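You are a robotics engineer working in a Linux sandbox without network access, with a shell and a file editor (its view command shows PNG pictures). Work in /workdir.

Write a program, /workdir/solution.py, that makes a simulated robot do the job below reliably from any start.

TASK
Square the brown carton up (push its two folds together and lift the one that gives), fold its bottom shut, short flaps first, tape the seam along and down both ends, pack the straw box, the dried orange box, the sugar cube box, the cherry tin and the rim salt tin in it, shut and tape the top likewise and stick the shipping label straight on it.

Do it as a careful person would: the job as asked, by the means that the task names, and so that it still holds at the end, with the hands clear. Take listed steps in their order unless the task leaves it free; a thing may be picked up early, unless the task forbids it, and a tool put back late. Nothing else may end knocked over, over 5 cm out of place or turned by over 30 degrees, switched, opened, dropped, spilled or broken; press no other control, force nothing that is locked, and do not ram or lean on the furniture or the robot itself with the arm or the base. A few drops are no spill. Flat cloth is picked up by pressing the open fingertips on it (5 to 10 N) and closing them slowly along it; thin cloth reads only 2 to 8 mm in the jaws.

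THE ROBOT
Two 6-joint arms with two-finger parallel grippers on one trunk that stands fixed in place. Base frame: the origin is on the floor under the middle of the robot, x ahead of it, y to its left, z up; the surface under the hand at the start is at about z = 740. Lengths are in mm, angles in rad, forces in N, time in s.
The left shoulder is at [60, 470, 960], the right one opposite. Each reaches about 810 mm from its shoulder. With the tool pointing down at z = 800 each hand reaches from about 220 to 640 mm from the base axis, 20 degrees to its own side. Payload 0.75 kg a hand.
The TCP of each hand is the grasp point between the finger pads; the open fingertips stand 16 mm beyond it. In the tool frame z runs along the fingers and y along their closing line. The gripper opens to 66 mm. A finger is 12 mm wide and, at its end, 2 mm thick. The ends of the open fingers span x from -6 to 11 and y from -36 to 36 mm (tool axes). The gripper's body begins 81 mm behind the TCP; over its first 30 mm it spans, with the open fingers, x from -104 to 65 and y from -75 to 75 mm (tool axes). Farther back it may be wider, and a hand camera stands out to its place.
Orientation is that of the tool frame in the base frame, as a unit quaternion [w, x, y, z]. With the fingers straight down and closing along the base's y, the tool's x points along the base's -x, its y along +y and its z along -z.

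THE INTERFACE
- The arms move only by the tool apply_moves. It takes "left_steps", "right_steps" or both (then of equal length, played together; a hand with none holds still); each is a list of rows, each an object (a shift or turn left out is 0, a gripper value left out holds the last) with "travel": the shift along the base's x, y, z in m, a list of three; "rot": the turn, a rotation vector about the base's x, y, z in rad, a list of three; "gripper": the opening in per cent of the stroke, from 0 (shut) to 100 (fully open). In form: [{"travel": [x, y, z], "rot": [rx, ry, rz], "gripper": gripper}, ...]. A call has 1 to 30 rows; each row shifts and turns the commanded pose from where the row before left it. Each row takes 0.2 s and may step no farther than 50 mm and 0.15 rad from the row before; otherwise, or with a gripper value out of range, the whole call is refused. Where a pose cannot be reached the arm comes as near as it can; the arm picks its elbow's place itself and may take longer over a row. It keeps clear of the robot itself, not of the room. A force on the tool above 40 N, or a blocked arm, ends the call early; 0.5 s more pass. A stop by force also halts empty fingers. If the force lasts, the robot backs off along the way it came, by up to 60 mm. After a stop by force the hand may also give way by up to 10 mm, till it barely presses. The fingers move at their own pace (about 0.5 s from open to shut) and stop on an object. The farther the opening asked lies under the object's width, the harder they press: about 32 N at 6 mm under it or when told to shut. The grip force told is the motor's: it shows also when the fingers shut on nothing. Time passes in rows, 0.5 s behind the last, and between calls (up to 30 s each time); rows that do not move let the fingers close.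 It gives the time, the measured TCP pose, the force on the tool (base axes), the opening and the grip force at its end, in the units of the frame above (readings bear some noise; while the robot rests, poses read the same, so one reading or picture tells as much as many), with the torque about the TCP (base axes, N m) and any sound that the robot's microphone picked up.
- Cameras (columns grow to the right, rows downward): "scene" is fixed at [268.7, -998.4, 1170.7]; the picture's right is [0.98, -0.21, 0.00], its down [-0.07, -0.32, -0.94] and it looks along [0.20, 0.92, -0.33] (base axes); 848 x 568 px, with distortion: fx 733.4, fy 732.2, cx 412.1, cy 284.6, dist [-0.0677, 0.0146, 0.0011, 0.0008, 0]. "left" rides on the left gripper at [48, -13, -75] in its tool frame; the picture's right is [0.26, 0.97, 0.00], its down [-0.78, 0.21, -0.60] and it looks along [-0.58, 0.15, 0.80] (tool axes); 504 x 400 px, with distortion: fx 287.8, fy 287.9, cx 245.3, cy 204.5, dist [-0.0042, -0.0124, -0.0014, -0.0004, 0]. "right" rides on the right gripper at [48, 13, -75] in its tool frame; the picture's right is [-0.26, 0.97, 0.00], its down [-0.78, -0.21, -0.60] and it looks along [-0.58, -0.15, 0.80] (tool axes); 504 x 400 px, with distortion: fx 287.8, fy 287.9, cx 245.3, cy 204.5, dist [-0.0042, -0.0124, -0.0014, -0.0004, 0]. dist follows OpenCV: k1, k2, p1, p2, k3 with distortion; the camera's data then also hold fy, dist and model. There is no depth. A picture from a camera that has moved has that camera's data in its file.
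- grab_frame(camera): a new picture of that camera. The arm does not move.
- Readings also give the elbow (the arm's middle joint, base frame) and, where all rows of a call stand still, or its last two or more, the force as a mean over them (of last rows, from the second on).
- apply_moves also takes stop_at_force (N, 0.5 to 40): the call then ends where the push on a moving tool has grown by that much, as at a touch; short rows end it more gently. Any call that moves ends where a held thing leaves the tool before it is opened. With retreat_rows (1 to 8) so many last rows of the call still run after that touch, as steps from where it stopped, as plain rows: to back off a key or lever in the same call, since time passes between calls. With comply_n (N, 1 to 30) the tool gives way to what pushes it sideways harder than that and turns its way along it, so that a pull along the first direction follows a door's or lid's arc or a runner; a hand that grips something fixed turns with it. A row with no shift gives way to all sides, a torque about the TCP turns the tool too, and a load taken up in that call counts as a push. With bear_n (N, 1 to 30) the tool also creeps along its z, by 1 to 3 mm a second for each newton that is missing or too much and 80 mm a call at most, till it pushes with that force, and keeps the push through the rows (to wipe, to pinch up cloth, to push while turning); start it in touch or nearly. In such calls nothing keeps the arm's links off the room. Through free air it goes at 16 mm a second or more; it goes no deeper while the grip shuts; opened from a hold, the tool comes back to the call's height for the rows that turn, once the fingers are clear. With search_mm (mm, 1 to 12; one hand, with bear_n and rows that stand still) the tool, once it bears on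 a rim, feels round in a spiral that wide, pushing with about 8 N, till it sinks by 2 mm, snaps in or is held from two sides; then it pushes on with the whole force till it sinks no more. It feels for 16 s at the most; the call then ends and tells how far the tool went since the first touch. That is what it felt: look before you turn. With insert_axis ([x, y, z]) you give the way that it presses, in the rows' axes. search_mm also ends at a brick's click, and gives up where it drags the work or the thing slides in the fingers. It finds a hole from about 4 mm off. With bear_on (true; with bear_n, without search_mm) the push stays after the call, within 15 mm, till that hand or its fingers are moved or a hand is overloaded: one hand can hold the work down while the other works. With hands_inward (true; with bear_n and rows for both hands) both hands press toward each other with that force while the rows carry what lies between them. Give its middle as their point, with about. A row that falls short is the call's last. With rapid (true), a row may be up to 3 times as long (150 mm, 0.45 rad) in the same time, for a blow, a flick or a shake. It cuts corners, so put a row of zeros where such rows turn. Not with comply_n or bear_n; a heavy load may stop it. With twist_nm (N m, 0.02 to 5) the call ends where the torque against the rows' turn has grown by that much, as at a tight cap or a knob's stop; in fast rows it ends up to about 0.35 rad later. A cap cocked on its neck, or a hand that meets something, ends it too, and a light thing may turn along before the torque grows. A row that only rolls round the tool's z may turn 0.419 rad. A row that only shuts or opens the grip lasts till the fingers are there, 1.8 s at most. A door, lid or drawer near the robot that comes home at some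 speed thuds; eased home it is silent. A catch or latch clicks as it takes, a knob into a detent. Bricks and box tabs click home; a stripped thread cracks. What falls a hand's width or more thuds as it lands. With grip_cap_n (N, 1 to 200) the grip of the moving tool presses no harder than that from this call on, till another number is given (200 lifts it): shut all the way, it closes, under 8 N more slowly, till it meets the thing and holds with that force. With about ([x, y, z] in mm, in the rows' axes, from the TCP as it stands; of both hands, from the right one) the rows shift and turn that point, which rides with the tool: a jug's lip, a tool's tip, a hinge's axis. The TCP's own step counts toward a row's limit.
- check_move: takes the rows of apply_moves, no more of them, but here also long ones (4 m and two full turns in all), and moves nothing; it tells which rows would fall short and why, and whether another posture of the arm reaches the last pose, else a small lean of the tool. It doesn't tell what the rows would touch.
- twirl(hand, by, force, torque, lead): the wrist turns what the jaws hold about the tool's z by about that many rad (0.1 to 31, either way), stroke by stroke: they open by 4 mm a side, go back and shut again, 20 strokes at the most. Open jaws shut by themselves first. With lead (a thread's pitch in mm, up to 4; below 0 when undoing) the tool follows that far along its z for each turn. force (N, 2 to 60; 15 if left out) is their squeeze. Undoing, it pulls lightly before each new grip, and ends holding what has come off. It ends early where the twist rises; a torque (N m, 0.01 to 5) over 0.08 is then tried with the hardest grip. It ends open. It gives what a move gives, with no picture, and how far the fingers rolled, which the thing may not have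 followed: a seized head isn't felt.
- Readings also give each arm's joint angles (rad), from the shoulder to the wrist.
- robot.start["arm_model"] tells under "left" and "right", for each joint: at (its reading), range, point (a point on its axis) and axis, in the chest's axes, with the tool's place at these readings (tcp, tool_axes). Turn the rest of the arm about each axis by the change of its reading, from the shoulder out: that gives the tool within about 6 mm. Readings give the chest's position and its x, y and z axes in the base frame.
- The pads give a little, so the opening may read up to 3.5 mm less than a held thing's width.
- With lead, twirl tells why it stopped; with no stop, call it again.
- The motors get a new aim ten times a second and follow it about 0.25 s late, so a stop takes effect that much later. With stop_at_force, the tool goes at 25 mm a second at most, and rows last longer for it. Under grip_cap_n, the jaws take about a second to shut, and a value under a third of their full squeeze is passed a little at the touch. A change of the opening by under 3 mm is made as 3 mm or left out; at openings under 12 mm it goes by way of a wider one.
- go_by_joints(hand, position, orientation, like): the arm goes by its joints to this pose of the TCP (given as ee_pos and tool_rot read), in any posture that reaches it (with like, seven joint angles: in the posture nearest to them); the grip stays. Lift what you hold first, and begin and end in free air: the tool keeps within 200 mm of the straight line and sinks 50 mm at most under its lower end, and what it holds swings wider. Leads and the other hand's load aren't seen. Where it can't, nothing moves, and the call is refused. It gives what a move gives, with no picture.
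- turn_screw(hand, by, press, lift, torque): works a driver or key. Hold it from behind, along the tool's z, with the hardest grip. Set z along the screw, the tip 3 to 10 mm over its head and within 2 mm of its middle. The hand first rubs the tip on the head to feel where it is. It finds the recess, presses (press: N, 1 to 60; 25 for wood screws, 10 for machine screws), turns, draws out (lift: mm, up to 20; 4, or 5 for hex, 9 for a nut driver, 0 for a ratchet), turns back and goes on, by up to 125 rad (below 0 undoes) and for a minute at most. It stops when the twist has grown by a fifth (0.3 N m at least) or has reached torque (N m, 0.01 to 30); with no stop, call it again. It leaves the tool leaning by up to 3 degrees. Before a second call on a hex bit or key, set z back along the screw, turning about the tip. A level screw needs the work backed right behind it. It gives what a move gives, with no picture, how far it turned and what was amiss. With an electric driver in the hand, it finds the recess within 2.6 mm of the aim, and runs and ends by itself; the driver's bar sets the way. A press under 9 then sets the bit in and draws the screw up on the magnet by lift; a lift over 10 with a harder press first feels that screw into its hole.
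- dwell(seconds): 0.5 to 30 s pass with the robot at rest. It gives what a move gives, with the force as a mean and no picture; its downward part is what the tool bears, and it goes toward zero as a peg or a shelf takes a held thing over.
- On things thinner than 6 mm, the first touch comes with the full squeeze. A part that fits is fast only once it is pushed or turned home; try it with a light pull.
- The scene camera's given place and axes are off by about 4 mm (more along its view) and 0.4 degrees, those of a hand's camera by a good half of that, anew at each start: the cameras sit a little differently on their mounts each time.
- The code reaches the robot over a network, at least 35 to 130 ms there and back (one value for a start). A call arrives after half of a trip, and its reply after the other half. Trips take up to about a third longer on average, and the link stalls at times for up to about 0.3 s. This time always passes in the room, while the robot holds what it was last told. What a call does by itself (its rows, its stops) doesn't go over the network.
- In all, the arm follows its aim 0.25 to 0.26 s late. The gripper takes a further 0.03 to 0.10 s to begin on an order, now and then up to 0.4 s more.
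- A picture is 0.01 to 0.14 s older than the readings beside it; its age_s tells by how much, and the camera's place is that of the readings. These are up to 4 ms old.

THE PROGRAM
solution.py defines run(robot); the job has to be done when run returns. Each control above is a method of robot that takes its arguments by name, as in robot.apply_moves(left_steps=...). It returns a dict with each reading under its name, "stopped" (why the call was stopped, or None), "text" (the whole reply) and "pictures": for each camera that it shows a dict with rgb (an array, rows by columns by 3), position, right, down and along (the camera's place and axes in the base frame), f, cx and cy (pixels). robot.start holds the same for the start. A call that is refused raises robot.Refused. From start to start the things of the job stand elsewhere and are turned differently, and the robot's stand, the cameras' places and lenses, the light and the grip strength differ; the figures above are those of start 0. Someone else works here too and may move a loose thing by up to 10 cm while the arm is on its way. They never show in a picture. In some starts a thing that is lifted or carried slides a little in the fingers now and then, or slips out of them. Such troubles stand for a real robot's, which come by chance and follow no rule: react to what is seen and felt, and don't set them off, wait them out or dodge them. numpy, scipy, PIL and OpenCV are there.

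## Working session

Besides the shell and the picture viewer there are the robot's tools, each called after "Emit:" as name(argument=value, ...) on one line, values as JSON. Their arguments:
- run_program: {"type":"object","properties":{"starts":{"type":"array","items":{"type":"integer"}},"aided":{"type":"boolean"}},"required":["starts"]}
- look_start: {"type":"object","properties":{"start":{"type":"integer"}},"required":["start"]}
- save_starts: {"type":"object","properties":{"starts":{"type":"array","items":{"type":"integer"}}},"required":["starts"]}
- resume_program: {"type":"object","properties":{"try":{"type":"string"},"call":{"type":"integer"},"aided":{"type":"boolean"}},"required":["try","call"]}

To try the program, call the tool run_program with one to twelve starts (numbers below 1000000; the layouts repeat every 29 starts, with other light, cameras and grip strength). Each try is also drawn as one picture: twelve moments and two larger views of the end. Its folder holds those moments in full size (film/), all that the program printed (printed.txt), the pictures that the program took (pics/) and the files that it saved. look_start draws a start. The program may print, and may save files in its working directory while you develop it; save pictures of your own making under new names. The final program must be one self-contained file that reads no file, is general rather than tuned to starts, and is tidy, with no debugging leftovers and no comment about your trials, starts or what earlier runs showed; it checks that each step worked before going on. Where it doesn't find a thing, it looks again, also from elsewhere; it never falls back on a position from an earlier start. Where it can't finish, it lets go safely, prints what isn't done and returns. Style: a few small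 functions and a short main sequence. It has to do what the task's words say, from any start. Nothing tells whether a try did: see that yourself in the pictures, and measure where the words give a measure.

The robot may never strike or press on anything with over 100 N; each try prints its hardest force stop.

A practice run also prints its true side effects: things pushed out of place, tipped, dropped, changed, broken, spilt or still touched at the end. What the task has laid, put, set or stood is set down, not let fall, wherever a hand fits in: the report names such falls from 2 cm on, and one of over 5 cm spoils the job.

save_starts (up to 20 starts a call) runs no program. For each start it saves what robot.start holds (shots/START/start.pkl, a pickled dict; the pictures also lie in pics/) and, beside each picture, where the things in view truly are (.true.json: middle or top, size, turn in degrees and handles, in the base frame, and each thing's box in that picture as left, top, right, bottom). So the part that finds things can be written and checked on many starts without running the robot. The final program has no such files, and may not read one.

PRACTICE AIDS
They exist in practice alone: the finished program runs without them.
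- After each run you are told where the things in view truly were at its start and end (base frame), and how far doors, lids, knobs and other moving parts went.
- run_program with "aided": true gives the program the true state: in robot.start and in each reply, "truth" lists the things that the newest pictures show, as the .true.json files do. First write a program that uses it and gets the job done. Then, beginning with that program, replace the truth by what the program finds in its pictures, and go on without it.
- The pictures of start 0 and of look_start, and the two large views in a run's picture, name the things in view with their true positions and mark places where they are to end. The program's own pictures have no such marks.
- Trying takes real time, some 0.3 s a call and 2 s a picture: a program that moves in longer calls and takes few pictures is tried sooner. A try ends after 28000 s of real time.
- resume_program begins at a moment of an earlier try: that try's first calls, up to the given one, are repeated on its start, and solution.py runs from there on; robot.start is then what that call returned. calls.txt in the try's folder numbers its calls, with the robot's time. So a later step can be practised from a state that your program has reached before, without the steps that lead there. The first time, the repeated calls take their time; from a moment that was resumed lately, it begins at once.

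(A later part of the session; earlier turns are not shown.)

View /workdir/v/m.png

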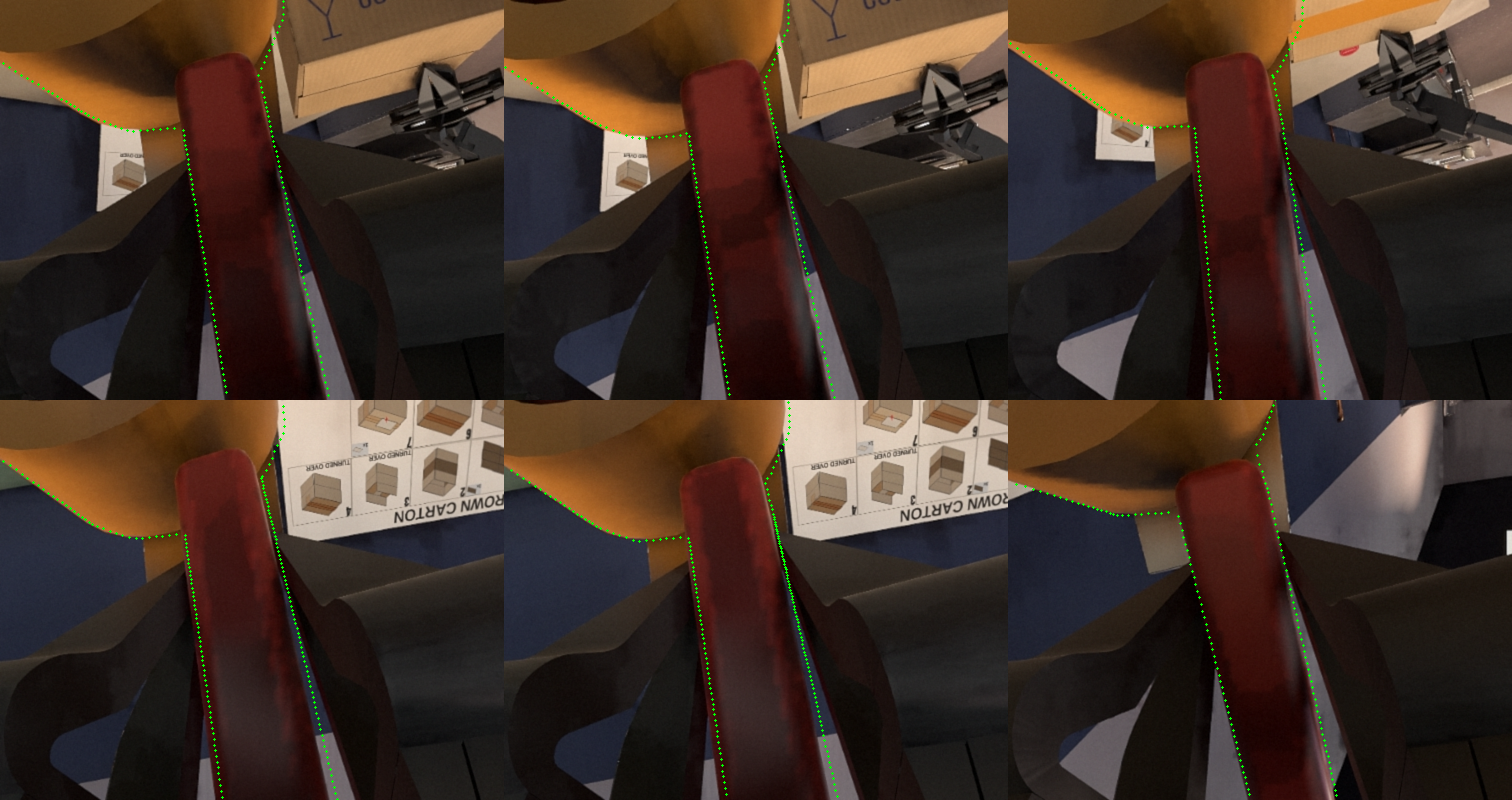

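```bash
cd /workdir && cat core.py
```

```text
import cv2
import numpy as np
from scipy.ndimage import map_coordinates
from scipy.optimize import least_squares
from scipy.spatial.transform import Rotation

X, Y, Z = np.eye(3)
TABLE = 740.0


class Failed(Exception):
    """A step that could not be done."""


# ---------------------------------------------------------------- geometry

def vec(*values):
    return np.array(values, float)


def unit(v):
    return np.asarray(v, float) / np.linalg.norm(v)


def rot(vector):
    return cv2.Rodrigues(np.asarray(vector, float))[0]


def turn(axis, degrees):
    return rot(unit(axis) * np.radians(degrees))


def rotvec(matrix):
    return Rotation.from_matrix(matrix).as_rotvec()


def cos(degrees):
    return np.cos(np.radians(degrees))


def sin(degrees):
    return np.sin(np.radians(degrees))


def pose(position=(0, 0, 0), axes=np.eye(3)):
    m = np.eye(4)
    m[:3, :3], m[:3, 3] = axes, position
    return m


def inverse(m):
    return pose(-m[:3, :3].T @ m[:3, 3], m[:3, :3].T)


def apply(m, points):
    return np.asarray(points, float) @ m[:3, :3].T + m[:3, 3]


def shifted(m, by):
    return pose(m[:3, 3] + by, m[:3, :3])


def axes_from(z, x=None, y=None):
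    """Axes with the given z and with x (or y) as near as may be to the one given."""
    z = unit(z)
    y = unit(np.cross(z, x)) if x is not None else unit(y - z * (z @ y))
    return np.column_stack([np.cross(y, z), y, z])


def between(a, b, t):
    return pose(a[:3, 3] + (b[:3, 3] - a[:3, 3]) * t, rot(rotvec(b[:3, :3] @ a[:3, :3].T) * t) @ a[:3, :3])


def gap(a, b):
    """Distance (mm) and angle (rad) between two poses."""
    return np.linalg.norm(a[:3, 3] - b[:3, 3]), np.linalg.norm(rotvec(b[:3, :3] @ a[:3, :3].T))


# ---------------------------------------------------------------- the arms

UPPER_ARM, FOREARM, HAND, CRANK = 305.94, 300.0, 199.7, 0.1974
LOW = vec(-3.054, -1.815, 0.035, -3.054, -1.833, -3.054)
HIGH = vec(3.054, 1.222, 3.107, 3.054, 2.199, 3.054)
SOFTNESS = vec(0.33, 0.33, 0.25, 0.7, 0.4, 3.0)     # of the joints, in degrees per N m
STROKE = 66.0


class Arm:
    """Kinematics of one arm, the errors of its readings and what it was last told."""

    def __init__(self, name, side):
        self.name, self.side = name, side
        self.shoulder = vec(60, 470 * side, 960)
        self.camera = pose((48, -13 * side, -75), axes_from((-0.577, 0.154 * side, 0.802), x=(0.257 * side, 0.966, 0)))
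        self.offset = np.zeros(6)       # true joint angles less the read ones
        self.mount = np.zeros(6)        # the camera's true place on the hand less the given one
        self.tip = np.zeros(3)          # the fingers' true place on the hand less the given one
        self.bias = np.zeros(6)         # learned part of how far the joints trail everywhere
        self.trim = np.zeros(6)         # and in the present posture
        self.slack = np.zeros(6)        # which way each joint last moved, -1 to 1
        self.load = np.zeros(3)         # the force that the tool is to exert
        self.adrift = False             # whether its command is known only roughly
        self.read = self.q = self.aim = None

    def chain(self, q):
        """Tool pose, and a point on and the direction of each joint's axis."""
        base = rot(-self.side * q[0] * Z)
        elbow = self.shoulder + base @ rot(Y * (q[1] + CRANK)) @ Z * UPPER_ARM
        fore = base @ rot(Y * (q[1] + q[2]))
        wrist = elbow + fore[:, 2] * FOREARM
        rolled = fore @ rot(-self.side * q[3] * Z)
        tool = rolled @ rot(Y * q[4]) @ rot(-self.side * q[5] * Z)
        points = np.array([self.shoulder, self.shoulder, elbow, wrist, wrist, wrist])
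        axes = np.array([-self.side * Z, base[:, 1], base[:, 1],
                         -self.side * fore[:, 2], rolled[:, 1], -self.side * tool[:, 2]])
        return pose(wrist + tool[:, 2] * HAND, tool), points, axes

    def nominal(self, q):
        return self.chain(q)[0]

    def forward(self, q):
        return self.nominal(q) @ pose(self.tip)

    def solutions(self, tool, margin=0.08):
        """The elbow-up joint angles that give this tool pose, within the joints' ranges."""
        w = apply(tool, -self.tip - Z * HAND) - self.shoulder
        d = np.linalg.norm(w)
        if not 120 < d < UPPER_ARM + FOREARM - 3:
            return []
        heading, slope = np.arctan2(w[1], w[0]), np.arctan2(np.hypot(w[0], w[1]), w[2])
        upper = slope - np.arccos((UPPER_ARM ** 2 + d * d - FOREARM ** 2) / (2 * UPPER_ARM * d)) - CRANK
        fore = slope + np.arccos((FOREARM ** 2 + d * d - UPPER_ARM ** 2) / (2 * FOREARM * d))
        m = (rot(heading * Z) @ rot(fore * Y)).T @ tool[:3, :3]
        found = []
        for s in (1, -1):
            q = vec(-self.side * heading, upper, fore - upper, -self.side * np.arctan2(s * m[1, 2], s * m[0, 2]),
                    s * np.arccos(np.clip(m[2, 2], -1, 1)), -self.side * np.arctan2(s * m[2, 1], -s * m[2, 0]))
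            if (q - self.offset > LOW + margin).all() and (q - self.offset < HIGH - margin).all():
                found.append(q)
        return found

    def solve(self, tool, near):
        found = self.solutions(tool)
        if not found:
            raise Failed(f"the {self.name} arm cannot reach {np.round(tool[:3, 3])}")
        return min(found, key=lambda q: np.abs(q - near).sum())

    def weight_torques(self, q):
        """Torque (N m) of the arm's own weight about the shoulder and the elbow."""
        tool, (shoulder, _, elbow, wrist, _, _), axes = self.chain(q)
        ahead = np.cross(axes[1], Z) * 9.81e-3
        hand, fore = wrist + tool[:3, 2] * 75, (elbow + wrist) / 2
        return (ahead @ (0.56 * (elbow - shoulder) + 0.75 * (fore - shoulder) + hand - shoulder),
                ahead @ (0.75 * (fore - elbow) + hand - elbow))

    def true_joints(self, read):
        return read + self.offset + vec(0, np.radians(0.025) * (self.weight_torques(read)[0] - 6), 0, 0, 0, 0)

    def aim_for(self, q, slack):
        """The pose to command so that, after sag, friction and load, the joints truly stand at q."""
        shoulder, elbow = self.weight_torques(q)
        tool, points, axes = self.chain(q)
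        wrist = axes @ np.cross(Z, tool[:3, 2])
        sag = vec(0, -0.18 * shoulder, -0.08 * elbow, -0.55 * wrist[3], -0.35 * wrist[4], 0)
        friction = vec(0.2, 0.44 + 0.08 * abs(shoulder), 0.45, 0.17, 0.21, 0.24)
        strain = SOFTNESS * (np.cross(axes, tool[:3, 3] - points) @ self.load) / 1000
        lead = np.radians(sag + friction * slack + strain) + self.bias + self.trim
        return self.nominal(2 * q - self.true_joints(q) + lead)

    @property
    def goal(self):
        """Where the tool is meant to be."""
        return self.forward(self.q)

    @property
    def tool(self):
        """Where the tool truly is."""
        return self.forward(self.true_joints(self.read))


class Rig:
    """Both arms and the cameras, in true coordinates."""

    def __init__(self, robot):
        self.robot = robot
        self.left, self.right = self.arms = Arm("left", 1), Arm("right", -1)
        self.tones = {}
        self.take(robot.start)
        for arm in self.arms:
            self.jump(arm, parked(arm))

    def take(self, reply):
        if "left_ee_pos" in reply:
            self.reply = reply
            for arm in self.arms:
                arm.read = np.delete(reply[arm.name + "_joint angles"], 2).astype(float)
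        return reply

    def call(self, control, **arguments):
        return self.take(getattr(self.robot, control)(**arguments))

    def jump(self, arm, q):
        """Go far by the robot's own planner, which also makes its command known."""
        arm.q, arm.slack, arm.trim = q, np.sign(q - arm.read), np.zeros(6)
        arm.aim, arm.adrift = arm.aim_for(q, arm.slack), False
        self.call("go_by_joints", hand=arm.name, position=arm.aim[:3, 3].tolist(), like=np.insert(q, 2, 0).tolist(),
                  orientation=np.roll(Rotation.from_matrix(arm.aim[:3, :3]).as_quat(), 1).tolist())

    def resync(self, arm):
        arm.q, arm.slack, arm.trim, arm.load = arm.true_joints(arm.read), np.zeros(6), np.zeros(6), np.zeros(3)
        arm.aim, arm.adrift = arm.aim_for(arm.q, arm.slack), True

    def width(self, arm):
        return self.reply[arm.name + "_grip_width"]

    def force(self, arm):
        return np.array(self.reply[arm.name + "_force"], float)

    def look(self, arm=None):
        """A new picture from a hand's camera, or from the scene's."""
        name = arm.name if arm else "scene"
        view = View(self.call("grab_frame", camera=name)["pictures"][name], arm)
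        self.tones.setdefault(name, view.balance(self.tones.get(name)))
        return view

    def play(self, tracks, grips=None, loads=None, **options):
        """Run through lists of joint angles, one row each, easing into the loads. True unless it was stopped."""
        count = max(len(track) for track in tracks.values())
        for first in range(0, count, 30):
            steps = {}
            for arm, track in tracks.items():
                rows = steps[arm.name + "_steps"] = []
                for i in range(first, min(first + 30, count)):
                    q = track[min(i, len(track) - 1)]
                    arm.slack = np.clip(arm.slack + (q - arm.q) / 0.004, -1, 1)
                    arm.trim = arm.trim * np.exp(-np.abs(q - arm.q) / 0.1)
                    if loads and arm in loads:
                        arm.load = arm.load + (loads[arm] - arm.load) / (count - i)
                    aim = arm.aim_for(q, arm.slack)
                    distance, angle = gap(arm.aim, aim)
                    aim = between(arm.aim, aim, min(1, 49.5 / max(distance, 1), 0.149 / max(angle, 0.01)))
                    rows.append({"travel": ((aim[:3, 3] - arm.aim[:3, 3]) / 1000).tolist(),
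                                 "rot": rotvec(aim[:3, :3] @ arm.aim[:3, :3].T).tolist()})
                    if grips and arm in grips:
                        rows[-1]["gripper"] = float(np.clip(100 * grips[arm] / STROKE, 0, 100))
                    arm.q, arm.aim = q, aim
            reply = self.call("apply_moves", **steps, **options)
            if reply["stopped"] or "out of reach" in reply["text"]:
                for arm in tracks:
                    self.resync(arm)
                return False
        return True

    def move(self, ways, speed=120, grips=None, **options):
        """Move the tools in straight lines through their lists of poses, in step with each other."""
        tracks = {arm: [arm.q] for arm in ways}
        for poses in zip(*ways.values()):
            starts = [arm.forward(tracks[arm][-1]) for arm in ways]
            longest = max(max(d, 330 * a) for d, a in map(gap, starts, poses))
            count = max(1, int(np.ceil(longest / (0.2 * speed))))
            for arm, start, end in zip(ways, starts, poses):
                for i in range(count):
                    tracks[arm].append(arm.solve(between(start, end, (i + 1) / count), tracks[arm][-1]))
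        return self.play({arm: track[1:] for arm, track in tracks.items()}, grips, **options)

    def go(self, arm, *poses, grip=None, **options):
        return self.move({arm: poses}, grips=None if grip is None else {arm: grip}, **options)

    def swing(self, targets, grips=None, speed=190):
        """Move to the given joint angles through joint space."""
        tracks = {}
        for arm, q in targets.items():
            if arm.adrift or q[4] * arm.q[4] < 0.03:
                self.jump(arm, q)
            fine = [arm.forward(arm.q + (q - arm.q) * t) for t in np.linspace(0, 1, 13)]
            longest = 12 * max(max(d, 330 * a) for d, a in map(gap, fine, fine[1:]))
            count = int(max(longest, 200 * np.abs(q - arm.q).max()) / (0.2 * speed)) + 1
            tracks[arm] = [arm.q + (q - arm.q) * (i + 1) / count for i in range(count)]
        return self.play(tracks, grips)

    def grip(self, arm, width, **options):
        return self.play({arm: [arm.q]}, {arm: width}, **options)

    def bear(self, loads, rows=4):
        """Where the tools stand, come to exert these forces."""
        return self.play({arm: [arm.q] * rows for arm in loads}, loads=loads)

    def settle(self, *arms, within=1.2):
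        """In free air, take out what the joints still trail."""
        for _ in range(3):
            late = [arm for arm in arms if gap(arm.tool, arm.goal)[0] > within]
            if not late:
                return
            for arm in late:
                error = arm.q - arm.true_joints(arm.read)
                off = np.abs(error) > 0.0015
                arm.bias = arm.bias + 0.1 * error
                arm.trim = arm.trim + off * np.where(error * arm.slack > 0, 0.8, 0.4) * error
                arm.slack = np.where(off, np.sign(error), arm.slack)
            self.play({arm: [arm.q] for arm in late})


# ---------------------------------------------------------------- pictures

CARD_WARMTH = 0.35      # log(red / blue) of the carton, above the table's


class View:
    """A picture, with the true place of the camera that took it."""

    def __init__(self, picture, arm=None):
        self.rgb, self.arm = picture["rgb"], arm
        self.matrix = np.array([[picture["f"], 0, picture["cx"]], [0, picture["fy"], picture["cy"]], [0, 0, 1]])
        self.dist = np.array(picture["dist"], float)
        self.pose = pose(picture["position"], axes_from(picture["along"], x=picture["right"]))
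        if arm:
            self.read = arm.read
            self.on_hand = inverse(arm.nominal(arm.read)) @ self.pose
            self.place()
        smooth = cv2.GaussianBlur(self.rgb.astype(np.float32), (0, 0), 0.7) + 4
        red, green, blue = np.log(smooth).transpose(2, 0, 1)
        self.warm, self.green, self.bright = red - blue, green - (red + blue) / 2, smooth.max(2)

    def place(self):
        """Work out a hand camera's true pose from what is known of its arm's errors."""
        arm = self.arm
        self.mounted = pose(self.on_hand[:3, 3] + arm.mount[:3], rot(arm.mount[3:]) @ self.on_hand[:3, :3])
        self.tool = arm.forward(arm.true_joints(self.read))
        self.pose = self.tool @ self.mounted

    def balance(self, tone=None):
        """Make the colours relative to the table's; without a guess at its tone, find it beside the carton's."""
        grid = np.stack(np.meshgrid(np.arange(280, 660, 5.0), np.arange(-480, 520, 5.0), [TABLE]), -1).reshape(-1, 3)
        warm, green, bright = (self.sample(image, grid) for image in (self.warm, self.green, self.bright))
        lit = (bright > 60) & (np.abs(green) < 0.13)
        if tone is None:
            levels = np.arange(-0.2, 1.0, 0.01)
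            table, card = ((np.abs(warm[lit, None] - levels - d) < 0.05).sum(0) for d in (0, CARD_WARMTH))
            tone = vec(levels[np.argmax(table * (card + 0.1 * lit.sum()))], 0.02)
        table = lit & (np.abs(warm - tone[0]) < 0.09)
        if table.sum() > 150:
< truncated 49 characters >.median(green[table]))
        self.warm, self.green = self.warm - tone[0], self.green - tone[1]
        return tone

    def cardboard(self):
        """How much each pixel looks like the carton, and how much like the table."""
        plain = ramp(np.abs(self.green - 0.01), 0.17, 0.1)
        warm = ramp(self.warm, 0.02, CARD_WARMTH - 0.02)
        return (warm * plain * ramp(self.warm, 0.72, 0.58) * ramp(self.bright, 28, 42),
                (1 - warm) * ramp(self.bright, 45, 60))

    def tinted(self, warm, green):
        """How much each pixel has this colour, and how much another one."""
        share = (self.warm * warm + self.green * green) / (warm ** 2 + green ** 2)
        astray = np.abs(self.warm * green - self.green * warm) / (warm ** 2 + green ** 2)
        inside = ramp(share, 0.25, 0.65) * ramp(astray / np.maximum(share, 0.5), 0.5, 0.3) * ramp(self.bright, 18, 30)
        return inside, (1 - inside) * ramp(self.bright, 45, 60)

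    def project(self, points, camera=None):
        camera = self.pose if camera is None else camera
        c = (np.asarray(points, float) - camera[:3, 3]) @ camera[:3, :3]
        depth = np.maximum(c[..., 2], 5)
        x, y = c[..., 0] / depth, c[..., 1] / depth
        k1, k2, p1, p2, k3 = self.dist
        r2 = np.minimum(x * x + y * y, 1.6)
        scale = 1 + r2 * (k1 + r2 * (k2 + r2 * k3))
        u = x * scale + 2 * p1 * x * y + p2 * (r2 + 2 * x * x)
        v = y * scale + p1 * (r2 + 2 * y * y) + 2 * p2 * x * y
        return np.stack([u, v], -1) * self.matrix[[0, 1], [0, 1]] + self.matrix[:2, 2]

    def sample(self, image, points, outside=0):
        uv = self.project(points)
        return map_coordinates(image, [uv[..., 1], uv[..., 0]], order=1, cval=outside)

    def on_level(self, pixels, z):
        flat = cv2.undistortPoints(np.asarray(pixels, float).reshape(-1, 1, 2), self.matrix, self.dist).reshape(-1, 2)
        rays = np.c_[flat, np.ones(len(flat))] @ self.pose[:3, :3].T
        return self.pose[:3, 3] + rays * ((z - self.pose[2, 3]) / rays[:, 2:])


# ---------------------------------------------------------------- fitting shapes to pictures

CUBE = np.array([[i, j, k] for i in (-0.5, 0.5) for j in (-0.5, 0.5) for k in (-0.5, 0.5)])


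def block(centre, size, axes=np.eye(3)):
    return np.asarray(centre, float) + (CUBE * size) @ axes.T


def drum(centre, diameter, height):
    ring = np.linspace(0, 360, 16, endpoint=False)
    return centre + np.array([(cos(a) * diameter / 2, sin(a) * diameter / 2, z * height) for a in ring for z in (-0.5, 0.5)])


def ramp(image, low, high):
    return np.clip((image - low) / (high - low), 0, 1)


def hulls(view, parts, camera=None):
    """The picture of convex parts: their corners' pixels, the order round each, and the mask of all."""
    pixels = view.project(parts, camera)
    rings = [cv2.convexHull(p.astype(np.float32), returnPoints=False)[:, 0] for p in pixels]
    mask = np.zeros(view.bright.shape, np.uint8)
    for p, ring in zip(pixels, rings):
        cv2.fillConvexPoly(mask, np.round(p[ring] * 8).astype(np.int32), 1, shift=3)
    return pixels, rings, cv2.morphologyEx(mask, cv2.MORPH_CLOSE, np.ones((5, 5), np.uint8))


def spots(parts, marks):
    """Points on edges, each given as part, corner, next corner and share of the way."""
    part, first, second = marks[:, :3].astype(int).T
    return parts[part, first] * (1 - marks[:, 3:]) + parts[part, second] * marks[:, 3:]


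def outline(view, parts, camera=None, spacing=6):
    """Marks along the parts' common outline, with their pixels and outward normals."""
    pixels, rings, mask = hulls(view, parts, camera)
    marks, normals = [(0, 0, 0, 0)], [(0, 0)]
    for part, (p, ring) in enumerate(zip(pixels, rings)):
        for i, j in zip(ring, np.roll(ring, -1)):
            edge = p[j] - p[i]
            length = np.linalg.norm(edge)
            if 0.5 * spacing < length < 2000:
                normal = vec(edge[1], -edge[0]) / length
                count = max(1, int(length / spacing))
                marks += [(part, i, j, (k + 0.5) / count) for k in range(count)]
                normals += [normal * np.sign(normal @ (p[i] - p.mean(0)))] * count
    marks, normals = np.array(marks, float)[1:], np.array(normals, float)[1:]
    at = view.project(spots(parts, marks), camera)
    beyond = at + 2 * normals
    keep = map_coordinates(mask, [beyond[:, 1], beyond[:, 0]], order=0, cval=1) == 0
    return marks[keep], at[keep], normals[keep]


def find_steps(inside, outside, at, normals, reach):
    """Along each normal, the pixel where 'inside' gives way to 'outside', and whether there is one."""
    along = np.arange(-reach - 3, reach + 3.1, 0.5)
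    line = at[:, None] + normals[:, None] * along[None, :, None]
    ins, outs = (map_coordinates(image, [line[..., 1], line[..., 0]], order=1) for image in (inside, outside))
    ins, outs = (np.lib.stride_tricks.sliding_window_view(a, 13, axis=1) for a in (ins, outs))
    score = ins[..., :5].mean(2) * outs[..., 8:].mean(2)
    best = np.argmax(score * (1 - 0.2 * np.abs(along[6:-6]) / reach), 1)
    rows = np.arange(len(at))
    share = ins[rows, best] / (ins[rows, best] + outs[rows, best] + 1e-3)
    return score[rows, best] > 0.5, at + normals * (along[best + 6] + (share.sum(1) - 6.5) / 2)[:, None]


def fit(views, build, start, sigma, reaches, colours, spacing=6):
    """Adjust the numbers of a shape, build(numbers), until its outline lies on the pictures' edges.

    Returns the numbers and the share of the outline's visible marks that found their edge."""
    numbers, images = np.array(start, float), [colours(view) for view in views]
    for reach in reaches:
        parts, matches, seen = build(numbers), [], 0
        for view, (inside, outside) in zip(views, images):
            marks, at, normals = outline(view, parts, spacing=spacing)
            if len(marks):
                found, edge = find_steps(inside, outside, at, normals, reach)
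                matches.append((view, marks[found], edge[found], normals[found]))
                seen += (map_coordinates(inside + outside, [at[:, 1], at[:, 0]], order=0) > 0.5).sum()

        def misses(x):
            shape = build(x)
            return np.concatenate([((view.project(spots(shape, marks)) - edge) * normals).sum(1)
                                   for view, marks, edge, normals in matches] + [(x - start) / sigma])

        numbers = least_squares(misses, numbers, loss="soft_l1", f_scale=max(0.5, reach / 8),
                                x_scale=sigma, max_nfev=8).x
    return numbers, (np.abs(misses(numbers)[:-len(numbers)]) < 1.5).sum() / max(seen, 25)


def search(views, parts, colours, headings, allowed=None):
    """The score, and the x, y and heading, at which these parts cover the most of their colour with the least round them."""
    xs, ys, height = np.arange(80, 880, 4.0), np.arange(-740, 720, 4.0), parts[..., 2].mean()
    grid = np.stack([*np.meshgrid(xs, ys, indexing="ij"), np.full((len(xs), len(ys)), TABLE + height)], -1)
    inside, outside = np.sum([[view.sample(image, grid) for image in colours(view)] for view in views], 0)
    evidence = (inside / np.maximum(inside + outside, 1)).astype(np.float32)
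    half, best = int(np.abs(parts[..., :2]).max() / 2.8) + 7, (-1, None)
    for heading in headings:
        mask = np.zeros((2 * half + 1,) * 2, np.uint8)
        for corners in parts @ turn(Z, heading).T:
            cv2.fillConvexPoly(mask, cv2.convexHull(np.round(corners[:, 1::-1] / 4 + half).astype(np.int32)), 1)
        rim = cv2.dilate(mask, cv2.getStructuringElement(cv2.MORPH_ELLIPSE, (13, 13))) - mask
        score = cv2.filter2D(evidence, -1, mask / mask.sum() - rim / rim.sum(), borderType=cv2.BORDER_CONSTANT)
        if allowed:
            score[~allowed(grid[..., :2])] = -1
        i, j = np.unravel_index(score.argmax(), score.shape)
        if score[i, j] > best[0]:
            best = score[i, j], vec(xs[i], ys[j], heading)
    return best


# ---------------------------------------------------------------- the carton's shape

LENGTH, WIDTH, BOARD, FLAP = 240.0, 170.0, 3.6, 86.0
HINGE_HEIGHTS = 51.0, 47.0      # of the long and the short flaps, from the walls' middle


def carton_parts(square, bottom=(0, 0, 0, 0), top=(0, 0, 0, 0)):
    """Walls and flaps round the carton's middle: x along it, y across it, z to its top.

    square is the angle at the folds; the flaps' angles go front, right, back, left, and 90 is shut."""
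    across = vec(-cos(square), sin(square), 0) * WIDTH / 2
    corners = [X * LENGTH / 2 - across, -X * LENGTH / 2 - across, -X * LENGTH / 2 + across, X * LENGTH / 2 + across]
    parts = []
    for i in range(4):
        first, second = corners[i], corners[(i + 1) % 4]
        span, along, height = np.linalg.norm(second - first), unit(second - first), HINGE_HEIGHTS[i % 2]
        inward = vec(along[1], -along[0], 0)
        middle = (first + second - inward * BOARD) / 2
        parts.append(block(middle, (span, BOARD, 2 * height), np.column_stack([along, inward, Z])))
        for end, angle in ((-Z, bottom[i]), (Z, top[i])):
            out, face = end * cos(angle) + inward * sin(angle), inward * cos(angle) - end * sin(angle)
            parts.append(block(middle + end * height + out * FLAP / 2, (span - 4, BOARD, FLAP),
                               np.column_stack([along, face, out])))
    return np.array(parts)


def on_table(x, y, heading, z=0):
    return pose((x, y, TABLE + z), turn(Z, heading))


LYING = np.column_stack([Y, Z, X])      # the carton on its front wall, its top away from the robot
FLAT = apply(pose(Z * (BOARD + WIDTH / 2 * sin(2)), LYING), carton_parts(2))
FINGERTIPS = np.array([[(x, side * (STROKE / 2 + y), z)
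                        for z, xs, ys in ((16, (-1.2, 8.6), (0, 1.5)), (-6, (-7, 12.9), (1, 11.7)))
                        for x in xs for y in ys] for side in (1, -1)])


# ---------------------------------------------------------------- finding the flat carton, and calibrating on it

def fit_fingers(arm, views):
    """Find the camera's place on the hand from where the open fingertips show."""
    for reach in (18, 8, 4, 3):
        matches = []
        for view in views:
            view.place()
            marks, at, normals = outline(view, FINGERTIPS, view.mounted, spacing=4)
            light = ramp(view.bright / np.percentile(view.bright[:150], 70), 0.35, 0.8)
            found, edge = find_steps(1 - light, light, at, normals, reach)
            found &= spots(FINGERTIPS, marks)[:, 2] > -4
            matches.append((view, spots(FINGERTIPS, marks[found]), edge[found], normals[found]))

        def misses(x):
            return np.concatenate([((view.project(points, shifted(view.mounted, x - arm.mount[:3])) - edge) * normals)
                                   .sum(1) for view, points, edge, normals in matches] + [x / 2.5])

        arm.mount[:3] = least_squares(misses, arm.mount[:3], loss="soft_l1", f_scale=0.5).x


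def fit_arms(arms, views, place):
    """Find the errors of the arms' readings, and the flat carton's place, from pictures of it."""
    spread = np.r_[np.radians([1, 0.7, 0.7, 2, 2, 2, 0.25, 0.25, 0.25]), 1.5, 1.5, 1.5]
    sigma, start = np.r_[100, 100, 20, spread, spread], np.r_[place, np.zeros(24)]
    numbers, images = start, [view.cardboard() for view in views]

    def adopt(x):
        for arm, errors in zip(arms, x[3:].reshape(2, -1)):
            arm.offset, arm.mount[3:], arm.tip = np.split(errors, (6, 9))
        for view in views:
            view.place()
        return apply(on_table(*x[:3]), FLAT)

    for reach in (36, 24, 12, 6, 3, 3):
        parts, matches = adopt(numbers), []
        for view, (inside, outside) in zip(views, images):
            marks, at, normals = outline(view, parts, spacing=9)
            found, edge = find_steps(inside, outside, at, normals, reach)
            matches.append((view, marks[found], edge[found], normals[found]))

        def misses(x):
            shape = adopt(x)
            return np.concatenate([((view.project(spots(shape, marks)) - edge) * normals).sum(1)
                                   for view, marks, edge, normals in matches] + [2 * (x - start) / sigma])

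        numbers = least_squares(misses, numbers, loss="soft_l1", f_scale=max(0.5, reach / 8),
                                x_scale=sigma, max_nfev=5).x
    left = np.abs(misses(numbers)[:-len(numbers)])
    return numbers[:3], (left < 1.5).sum() / len(views)


DOWN = turn(Y, 180)


def viewpoint(arm, eye, target, down):
    """The tool pose that puts the camera at eye, with target above the picture's middle."""
    axes = axes_from(np.subtract(target, eye), y=np.asarray(down, float)) @ turn(X, -10)
    return pose(eye, axes) @ inverse(arm.camera)


def parked(arm):
    return arm.solve(pose((290, 440 * arm.side, 1100), turn(Z, -20 * arm.side) @ DOWN), vec(0, 0, 1.5, 0, 1.5, 0))


def park(rig, *arms):
    rig.swing({arm: parked(arm) for arm in arms}, {arm: STROKE for arm in arms})


def varied_postures(arm, target, count):
    """Joint angles that show the target to the arm's camera and differ as much as may be."""
    chance, found = np.random.default_rng(0), []
    for _ in range(1500):
        eye = chance.uniform((220, -60, 1040), (480, 430, 1260)) * (1, arm.side, 1)
        tool = viewpoint(arm, eye, target, turn(Z, chance.uniform(-180, 180)) @ X)
        if tool[2, 3] > 980 and tool[0, 3] < 500 and tool[2, 2] < -0.3:
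            found += [q for q in arm.solutions(tool, 0.35) if q[4] > 0.35 and abs(q[3]) < 1.5 and abs(q[5]) < 2]
    found, chosen = np.array(found), [parked(arm)]
    for _ in range(count):
        apart = np.linalg.norm((found[:, None] - np.array(chosen)) * (3, 3, 2, 1, 1, 0.7), axis=2).min(1)
        chosen.append(found[apart.argmax()])
    return sorted(chosen[1:], key=lambda q: q[5])


def survey(rig):
    """Find the flat carton and calibrate both arms on it. Returns its x, y and heading, and the pictures."""
    views, place = [], None
    for across in (0, 150, -150):
        for arm in rig.arms:
            tool = viewpoint(arm, (330, 170 * arm.side + across, 1230), (440, across, TABLE), X)
            for q in arm.solutions(tool)[:1]:
                rig.swing({arm: q})
                views.append(rig.look(arm))
                park(rig, arm)
        score, place = search(views, FLAT, View.cardboard, range(-45, 46, 3))
        if score > 0.5:
            break
    else:
        raise Failed("the flat carton was not found")
    for arm in rig.arms:
        for q in varied_postures(arm, vec(*place[:2], TABLE), 8):
            rig.swing({arm: q})
            views.append(rig.look(arm))
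        park(rig, arm)
        fit_fingers(arm, [view for view in views if view.arm is arm])
    place, matched = fit_arms(rig.arms, views, place)
    if matched < 35:
        raise Failed("the arms could not be calibrated on the carton")
    for arm in rig.arms:
        arm.q = arm.true_joints(arm.q)
    return place, views
```

```bash
cd /workdir && cat see.py
```

```text
from core import *


# ---------------------------------------------------------------- the things on the table

class Thing:
    """Something that lies on the table: how it looks, the room that it takes and where it was last seen."""

    def __init__(self, name, parts, colours, headings, bulk=None):
        self.name, self.parts, self.colours, self.headings = name, np.array(parts), colours, headings
        self.size = np.ptp(self.parts, axis=(0, 1))
        self.bulk = bulk or [(Z * self.size[2] / 2, self.size)]
        self.pose = None

    def solids(self, at=None):
        return [((self.pose if at is None else at) @ pose(centre), size) for centre, size in self.bulk]

    def find(self, views, allowed):
        """True if the pictures show it where it is allowed to be."""
        score, guess = search(views, self.parts, self.colours, self.headings, allowed)
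        self.dbg = score, guess, 0
        if score < 0.25:
            return False
        place, matched = fit(views, lambda x: apply(on_table(*x), self.parts), guess, vec(30, 30, 30),
                             (12, 6, 3, 3), self.colours, 4)
        self.dbg = score, place, matched
        if matched > 0.3:
            self.pose = on_table(*place)
        return matched > 0.3


def box(name, size, tint):
    return Thing(name, [block(Z * size[2] / 2, size)], lambda view: view.tinted(*tint), range(-90, 90, 10))


def tin(name, diameter, height, tint):
    return Thing(name, [drum(Z * height / 2, diameter, height)], lambda view: view.tinted(*tint), [0])


def all_items():
    return [box("straw box", (140, 36, 26), (-0.62, 0.2)), box("dried orange box", (85, 52, 34), (1.14, 0.03)),
            box("sugar cube box", (70, 46, 30), (-0.36, -0.4)), tin("cherry tin", 52, 40, (0.91, -0.54)),
            tin("rim salt tin", 54, 28, (0, 0.46))]


def gun_colours(view):
    """The red handle and the orange roll."""
    inside = ramp(view.warm - view.green / 2, 0.55, 0.85) * ramp(view.bright, 22, 35)
    return inside, (1 - inside) * ramp(view.bright, 45, 60)


GUN_PARTS = np.array([np.tile(block((-88, -17, 0), (130, 20, 36)), (4, 1)), drum(vec(36.5, 9.5, 0), 109, 48)])


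def tape_gun():
    bulk = [((-88, -17, 24), (130, 20, 48)), ((36, 9, 29), (100, 100, 58)), ((115, -35, 29), (80, 56, 58))]
    return Thing("tape gun", GUN_PARTS + Z * 29, gun_colours, range(-50, 51, 5), bulk)


def paper(view):
    white = ramp(view.warm, 0.0, -0.1) * ramp(np.abs(view.green), 0.2, 0.1) * ramp(view.bright, 70, 110)
    return white, 1 - white


LABEL = vec(114, 76, 0.2)


def shipping_label():
    return Thing("shipping label", [block(Z * 75, LABEL)], paper, range(-60, 61, 5), [((12, 0, 38), (138, 100, 76))])


def near(point, radius):
    return lambda grid: np.linalg.norm(grid - point[:2], axis=-1) < radius


def aim_camera(arm, target, offsets):
    """Joint angles that show the target from the first of these offsets that the arm reaches."""
    for offset in offsets:
        for down in (X, turn(Z, -45 * arm.side) @ X, turn(Z, 45 * arm.side) @ X):
            tool = viewpoint(arm, target + offset, target, down)
            if ease(arm, [tool]) > 0.15:
                return arm.solve(tool, parked(arm))
    raise Failed(f"the {arm.name} camera cannot be aimed at {np.round(target)}")


def locate(rig, guess, upper=(0, 0, 0, 0), arms=None):
    """Look at the erected carton. Returns its pose, the angle at its folds and those of the flaps at its z end."""
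    lower, arms, views = [90 * (guess[2, 3] < TABLE + 70)] * 4, arms or rig.arms, []
    start, sigma = vec(0, 0, 0, 90, *upper), vec(30, 30, 10, 2, 4, 4, 4, 4)

    def placed(x):
        return pose(guess[:3, 3] + (x[0], x[1], 0), turn(Z, x[2]) @ guess[:3, :3])

    def build(x):
        return apply(placed(x), carton_parts(x[3], lower, x[4:]))

    for back, aside in ((60, 230), (130, 120), (-20, 290)):
        rig.swing({arm: aim_camera(arm, guess[:3, 3], [(-back - more, (aside + more) * arm.side, 330) for more in (0, 50, 100)])
                   for arm in (arms if aside > 200 else arms[-1:])}, {arm: STROKE for arm in arms})
        views += [rig.look(arm) for arm in (arms if aside > 200 else arms[-1:])]
        if len(views) > 1:
            for dx, dy in [(0, 0)] + [(dx, dy) for dx in (-55, 0, 55) for dy in (-55, 0, 55) if dx or dy]:
                x, matched = fit(views, build, start + vec(dx, dy, 0, 0, 0, 0, 0, 0), sigma, (30, 15, 7, 3, 3), View.cardboard, 9)
                rig.dbg = x, matched
                if matched > 0.5:
                    return placed(x), x[3], x[4:]
    raise Failed("the carton was not found where it should be")


# ---------------------------------------------------------------- reach and room

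def stretch(arm, tool):
    return np.linalg.norm(apply(tool, -Z * HAND) - arm.shoulder)


def ease(arm, poses):
    """How far (rad, or dm of reach) the arm stays from its limits on the way through these poses."""
    margin, last = 1, None
    for tool in poses:
        found = [q for q in arm.solutions(tool, 0) if q[4] > 0]
        if not found or last is not None and np.abs(found[0] - last).max() > 2:
            return -1
        last = found[0]
        margin = min(margin, (605 - stretch(arm, tool)) / 100, last[4] - 0.1,
                     *(last - arm.offset - LOW), *(HIGH - last + arm.offset))
    return margin


def easiest(arm, ways, enough=0.3):
    """The first of these lists of poses that the arm follows with ease, or else the easiest."""
    return max(ways, key=lambda poses: min(enough, ease(arm, poses)))


def higher(arm, tool, height):
    """So much higher, and nearer to the shoulder where the arm would not reach."""
    out = apply(tool, -Z * HAND) + Z * height - arm.shoulder
    excess = np.linalg.norm(out[:2]) - np.sqrt(max(592 ** 2 - out[2] ** 2, 0))
    return shifted(tool, Z * height - unit(out * (1, 1, 0)) * max(excess, 0))


def lattice(low, high, spacing=25):
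    axes = [np.linspace(a, b, int(np.ceil((b - a) / spacing)) + 1) for a, b in zip(low, high)]
    return np.stack(np.meshgrid(*axes), -1).reshape(-1, 3)


HAND_BODY = np.vstack([lattice((-22, -75, -105), (22, 75, -78), 30), lattice((45, -30, -97), (65, 30, -75), 30),
                       lattice((-104, -22, -135), (-60, 22, -97), 44), lattice((-30, -30, -225), (30, 30, -105), 60)])
FINGER = np.array([(x, y, z) for z, xs, thick in ((16, (-1.2, 8.6), 2), (5, (-4, 11), 7), (-6, (-7, 13), 12),
                                                  (-28, (-17, 20), 17), (-50, (-27, 27), 20)) for x in xs for y in (0, thick)])


def hand_at(tool, opening):
    finger = FINGER + Y * opening / 2
    return apply(tool, np.vstack([HAND_BODY, finger, finger * (1, -1, 1)]))


def clearance(points, solids):
    """The least distance from the points to the boxes, each a pose and a size; below 0 inside one."""
    least = 1000
    for centre, size in solids:
        beyond = np.abs(apply(inverse(centre), points)) - np.divide(size, 2)
        least = min(least, (np.linalg.norm(np.maximum(beyond, 0), axis=-1) + np.minimum(beyond.max(-1), 0)).min())
    return least
```

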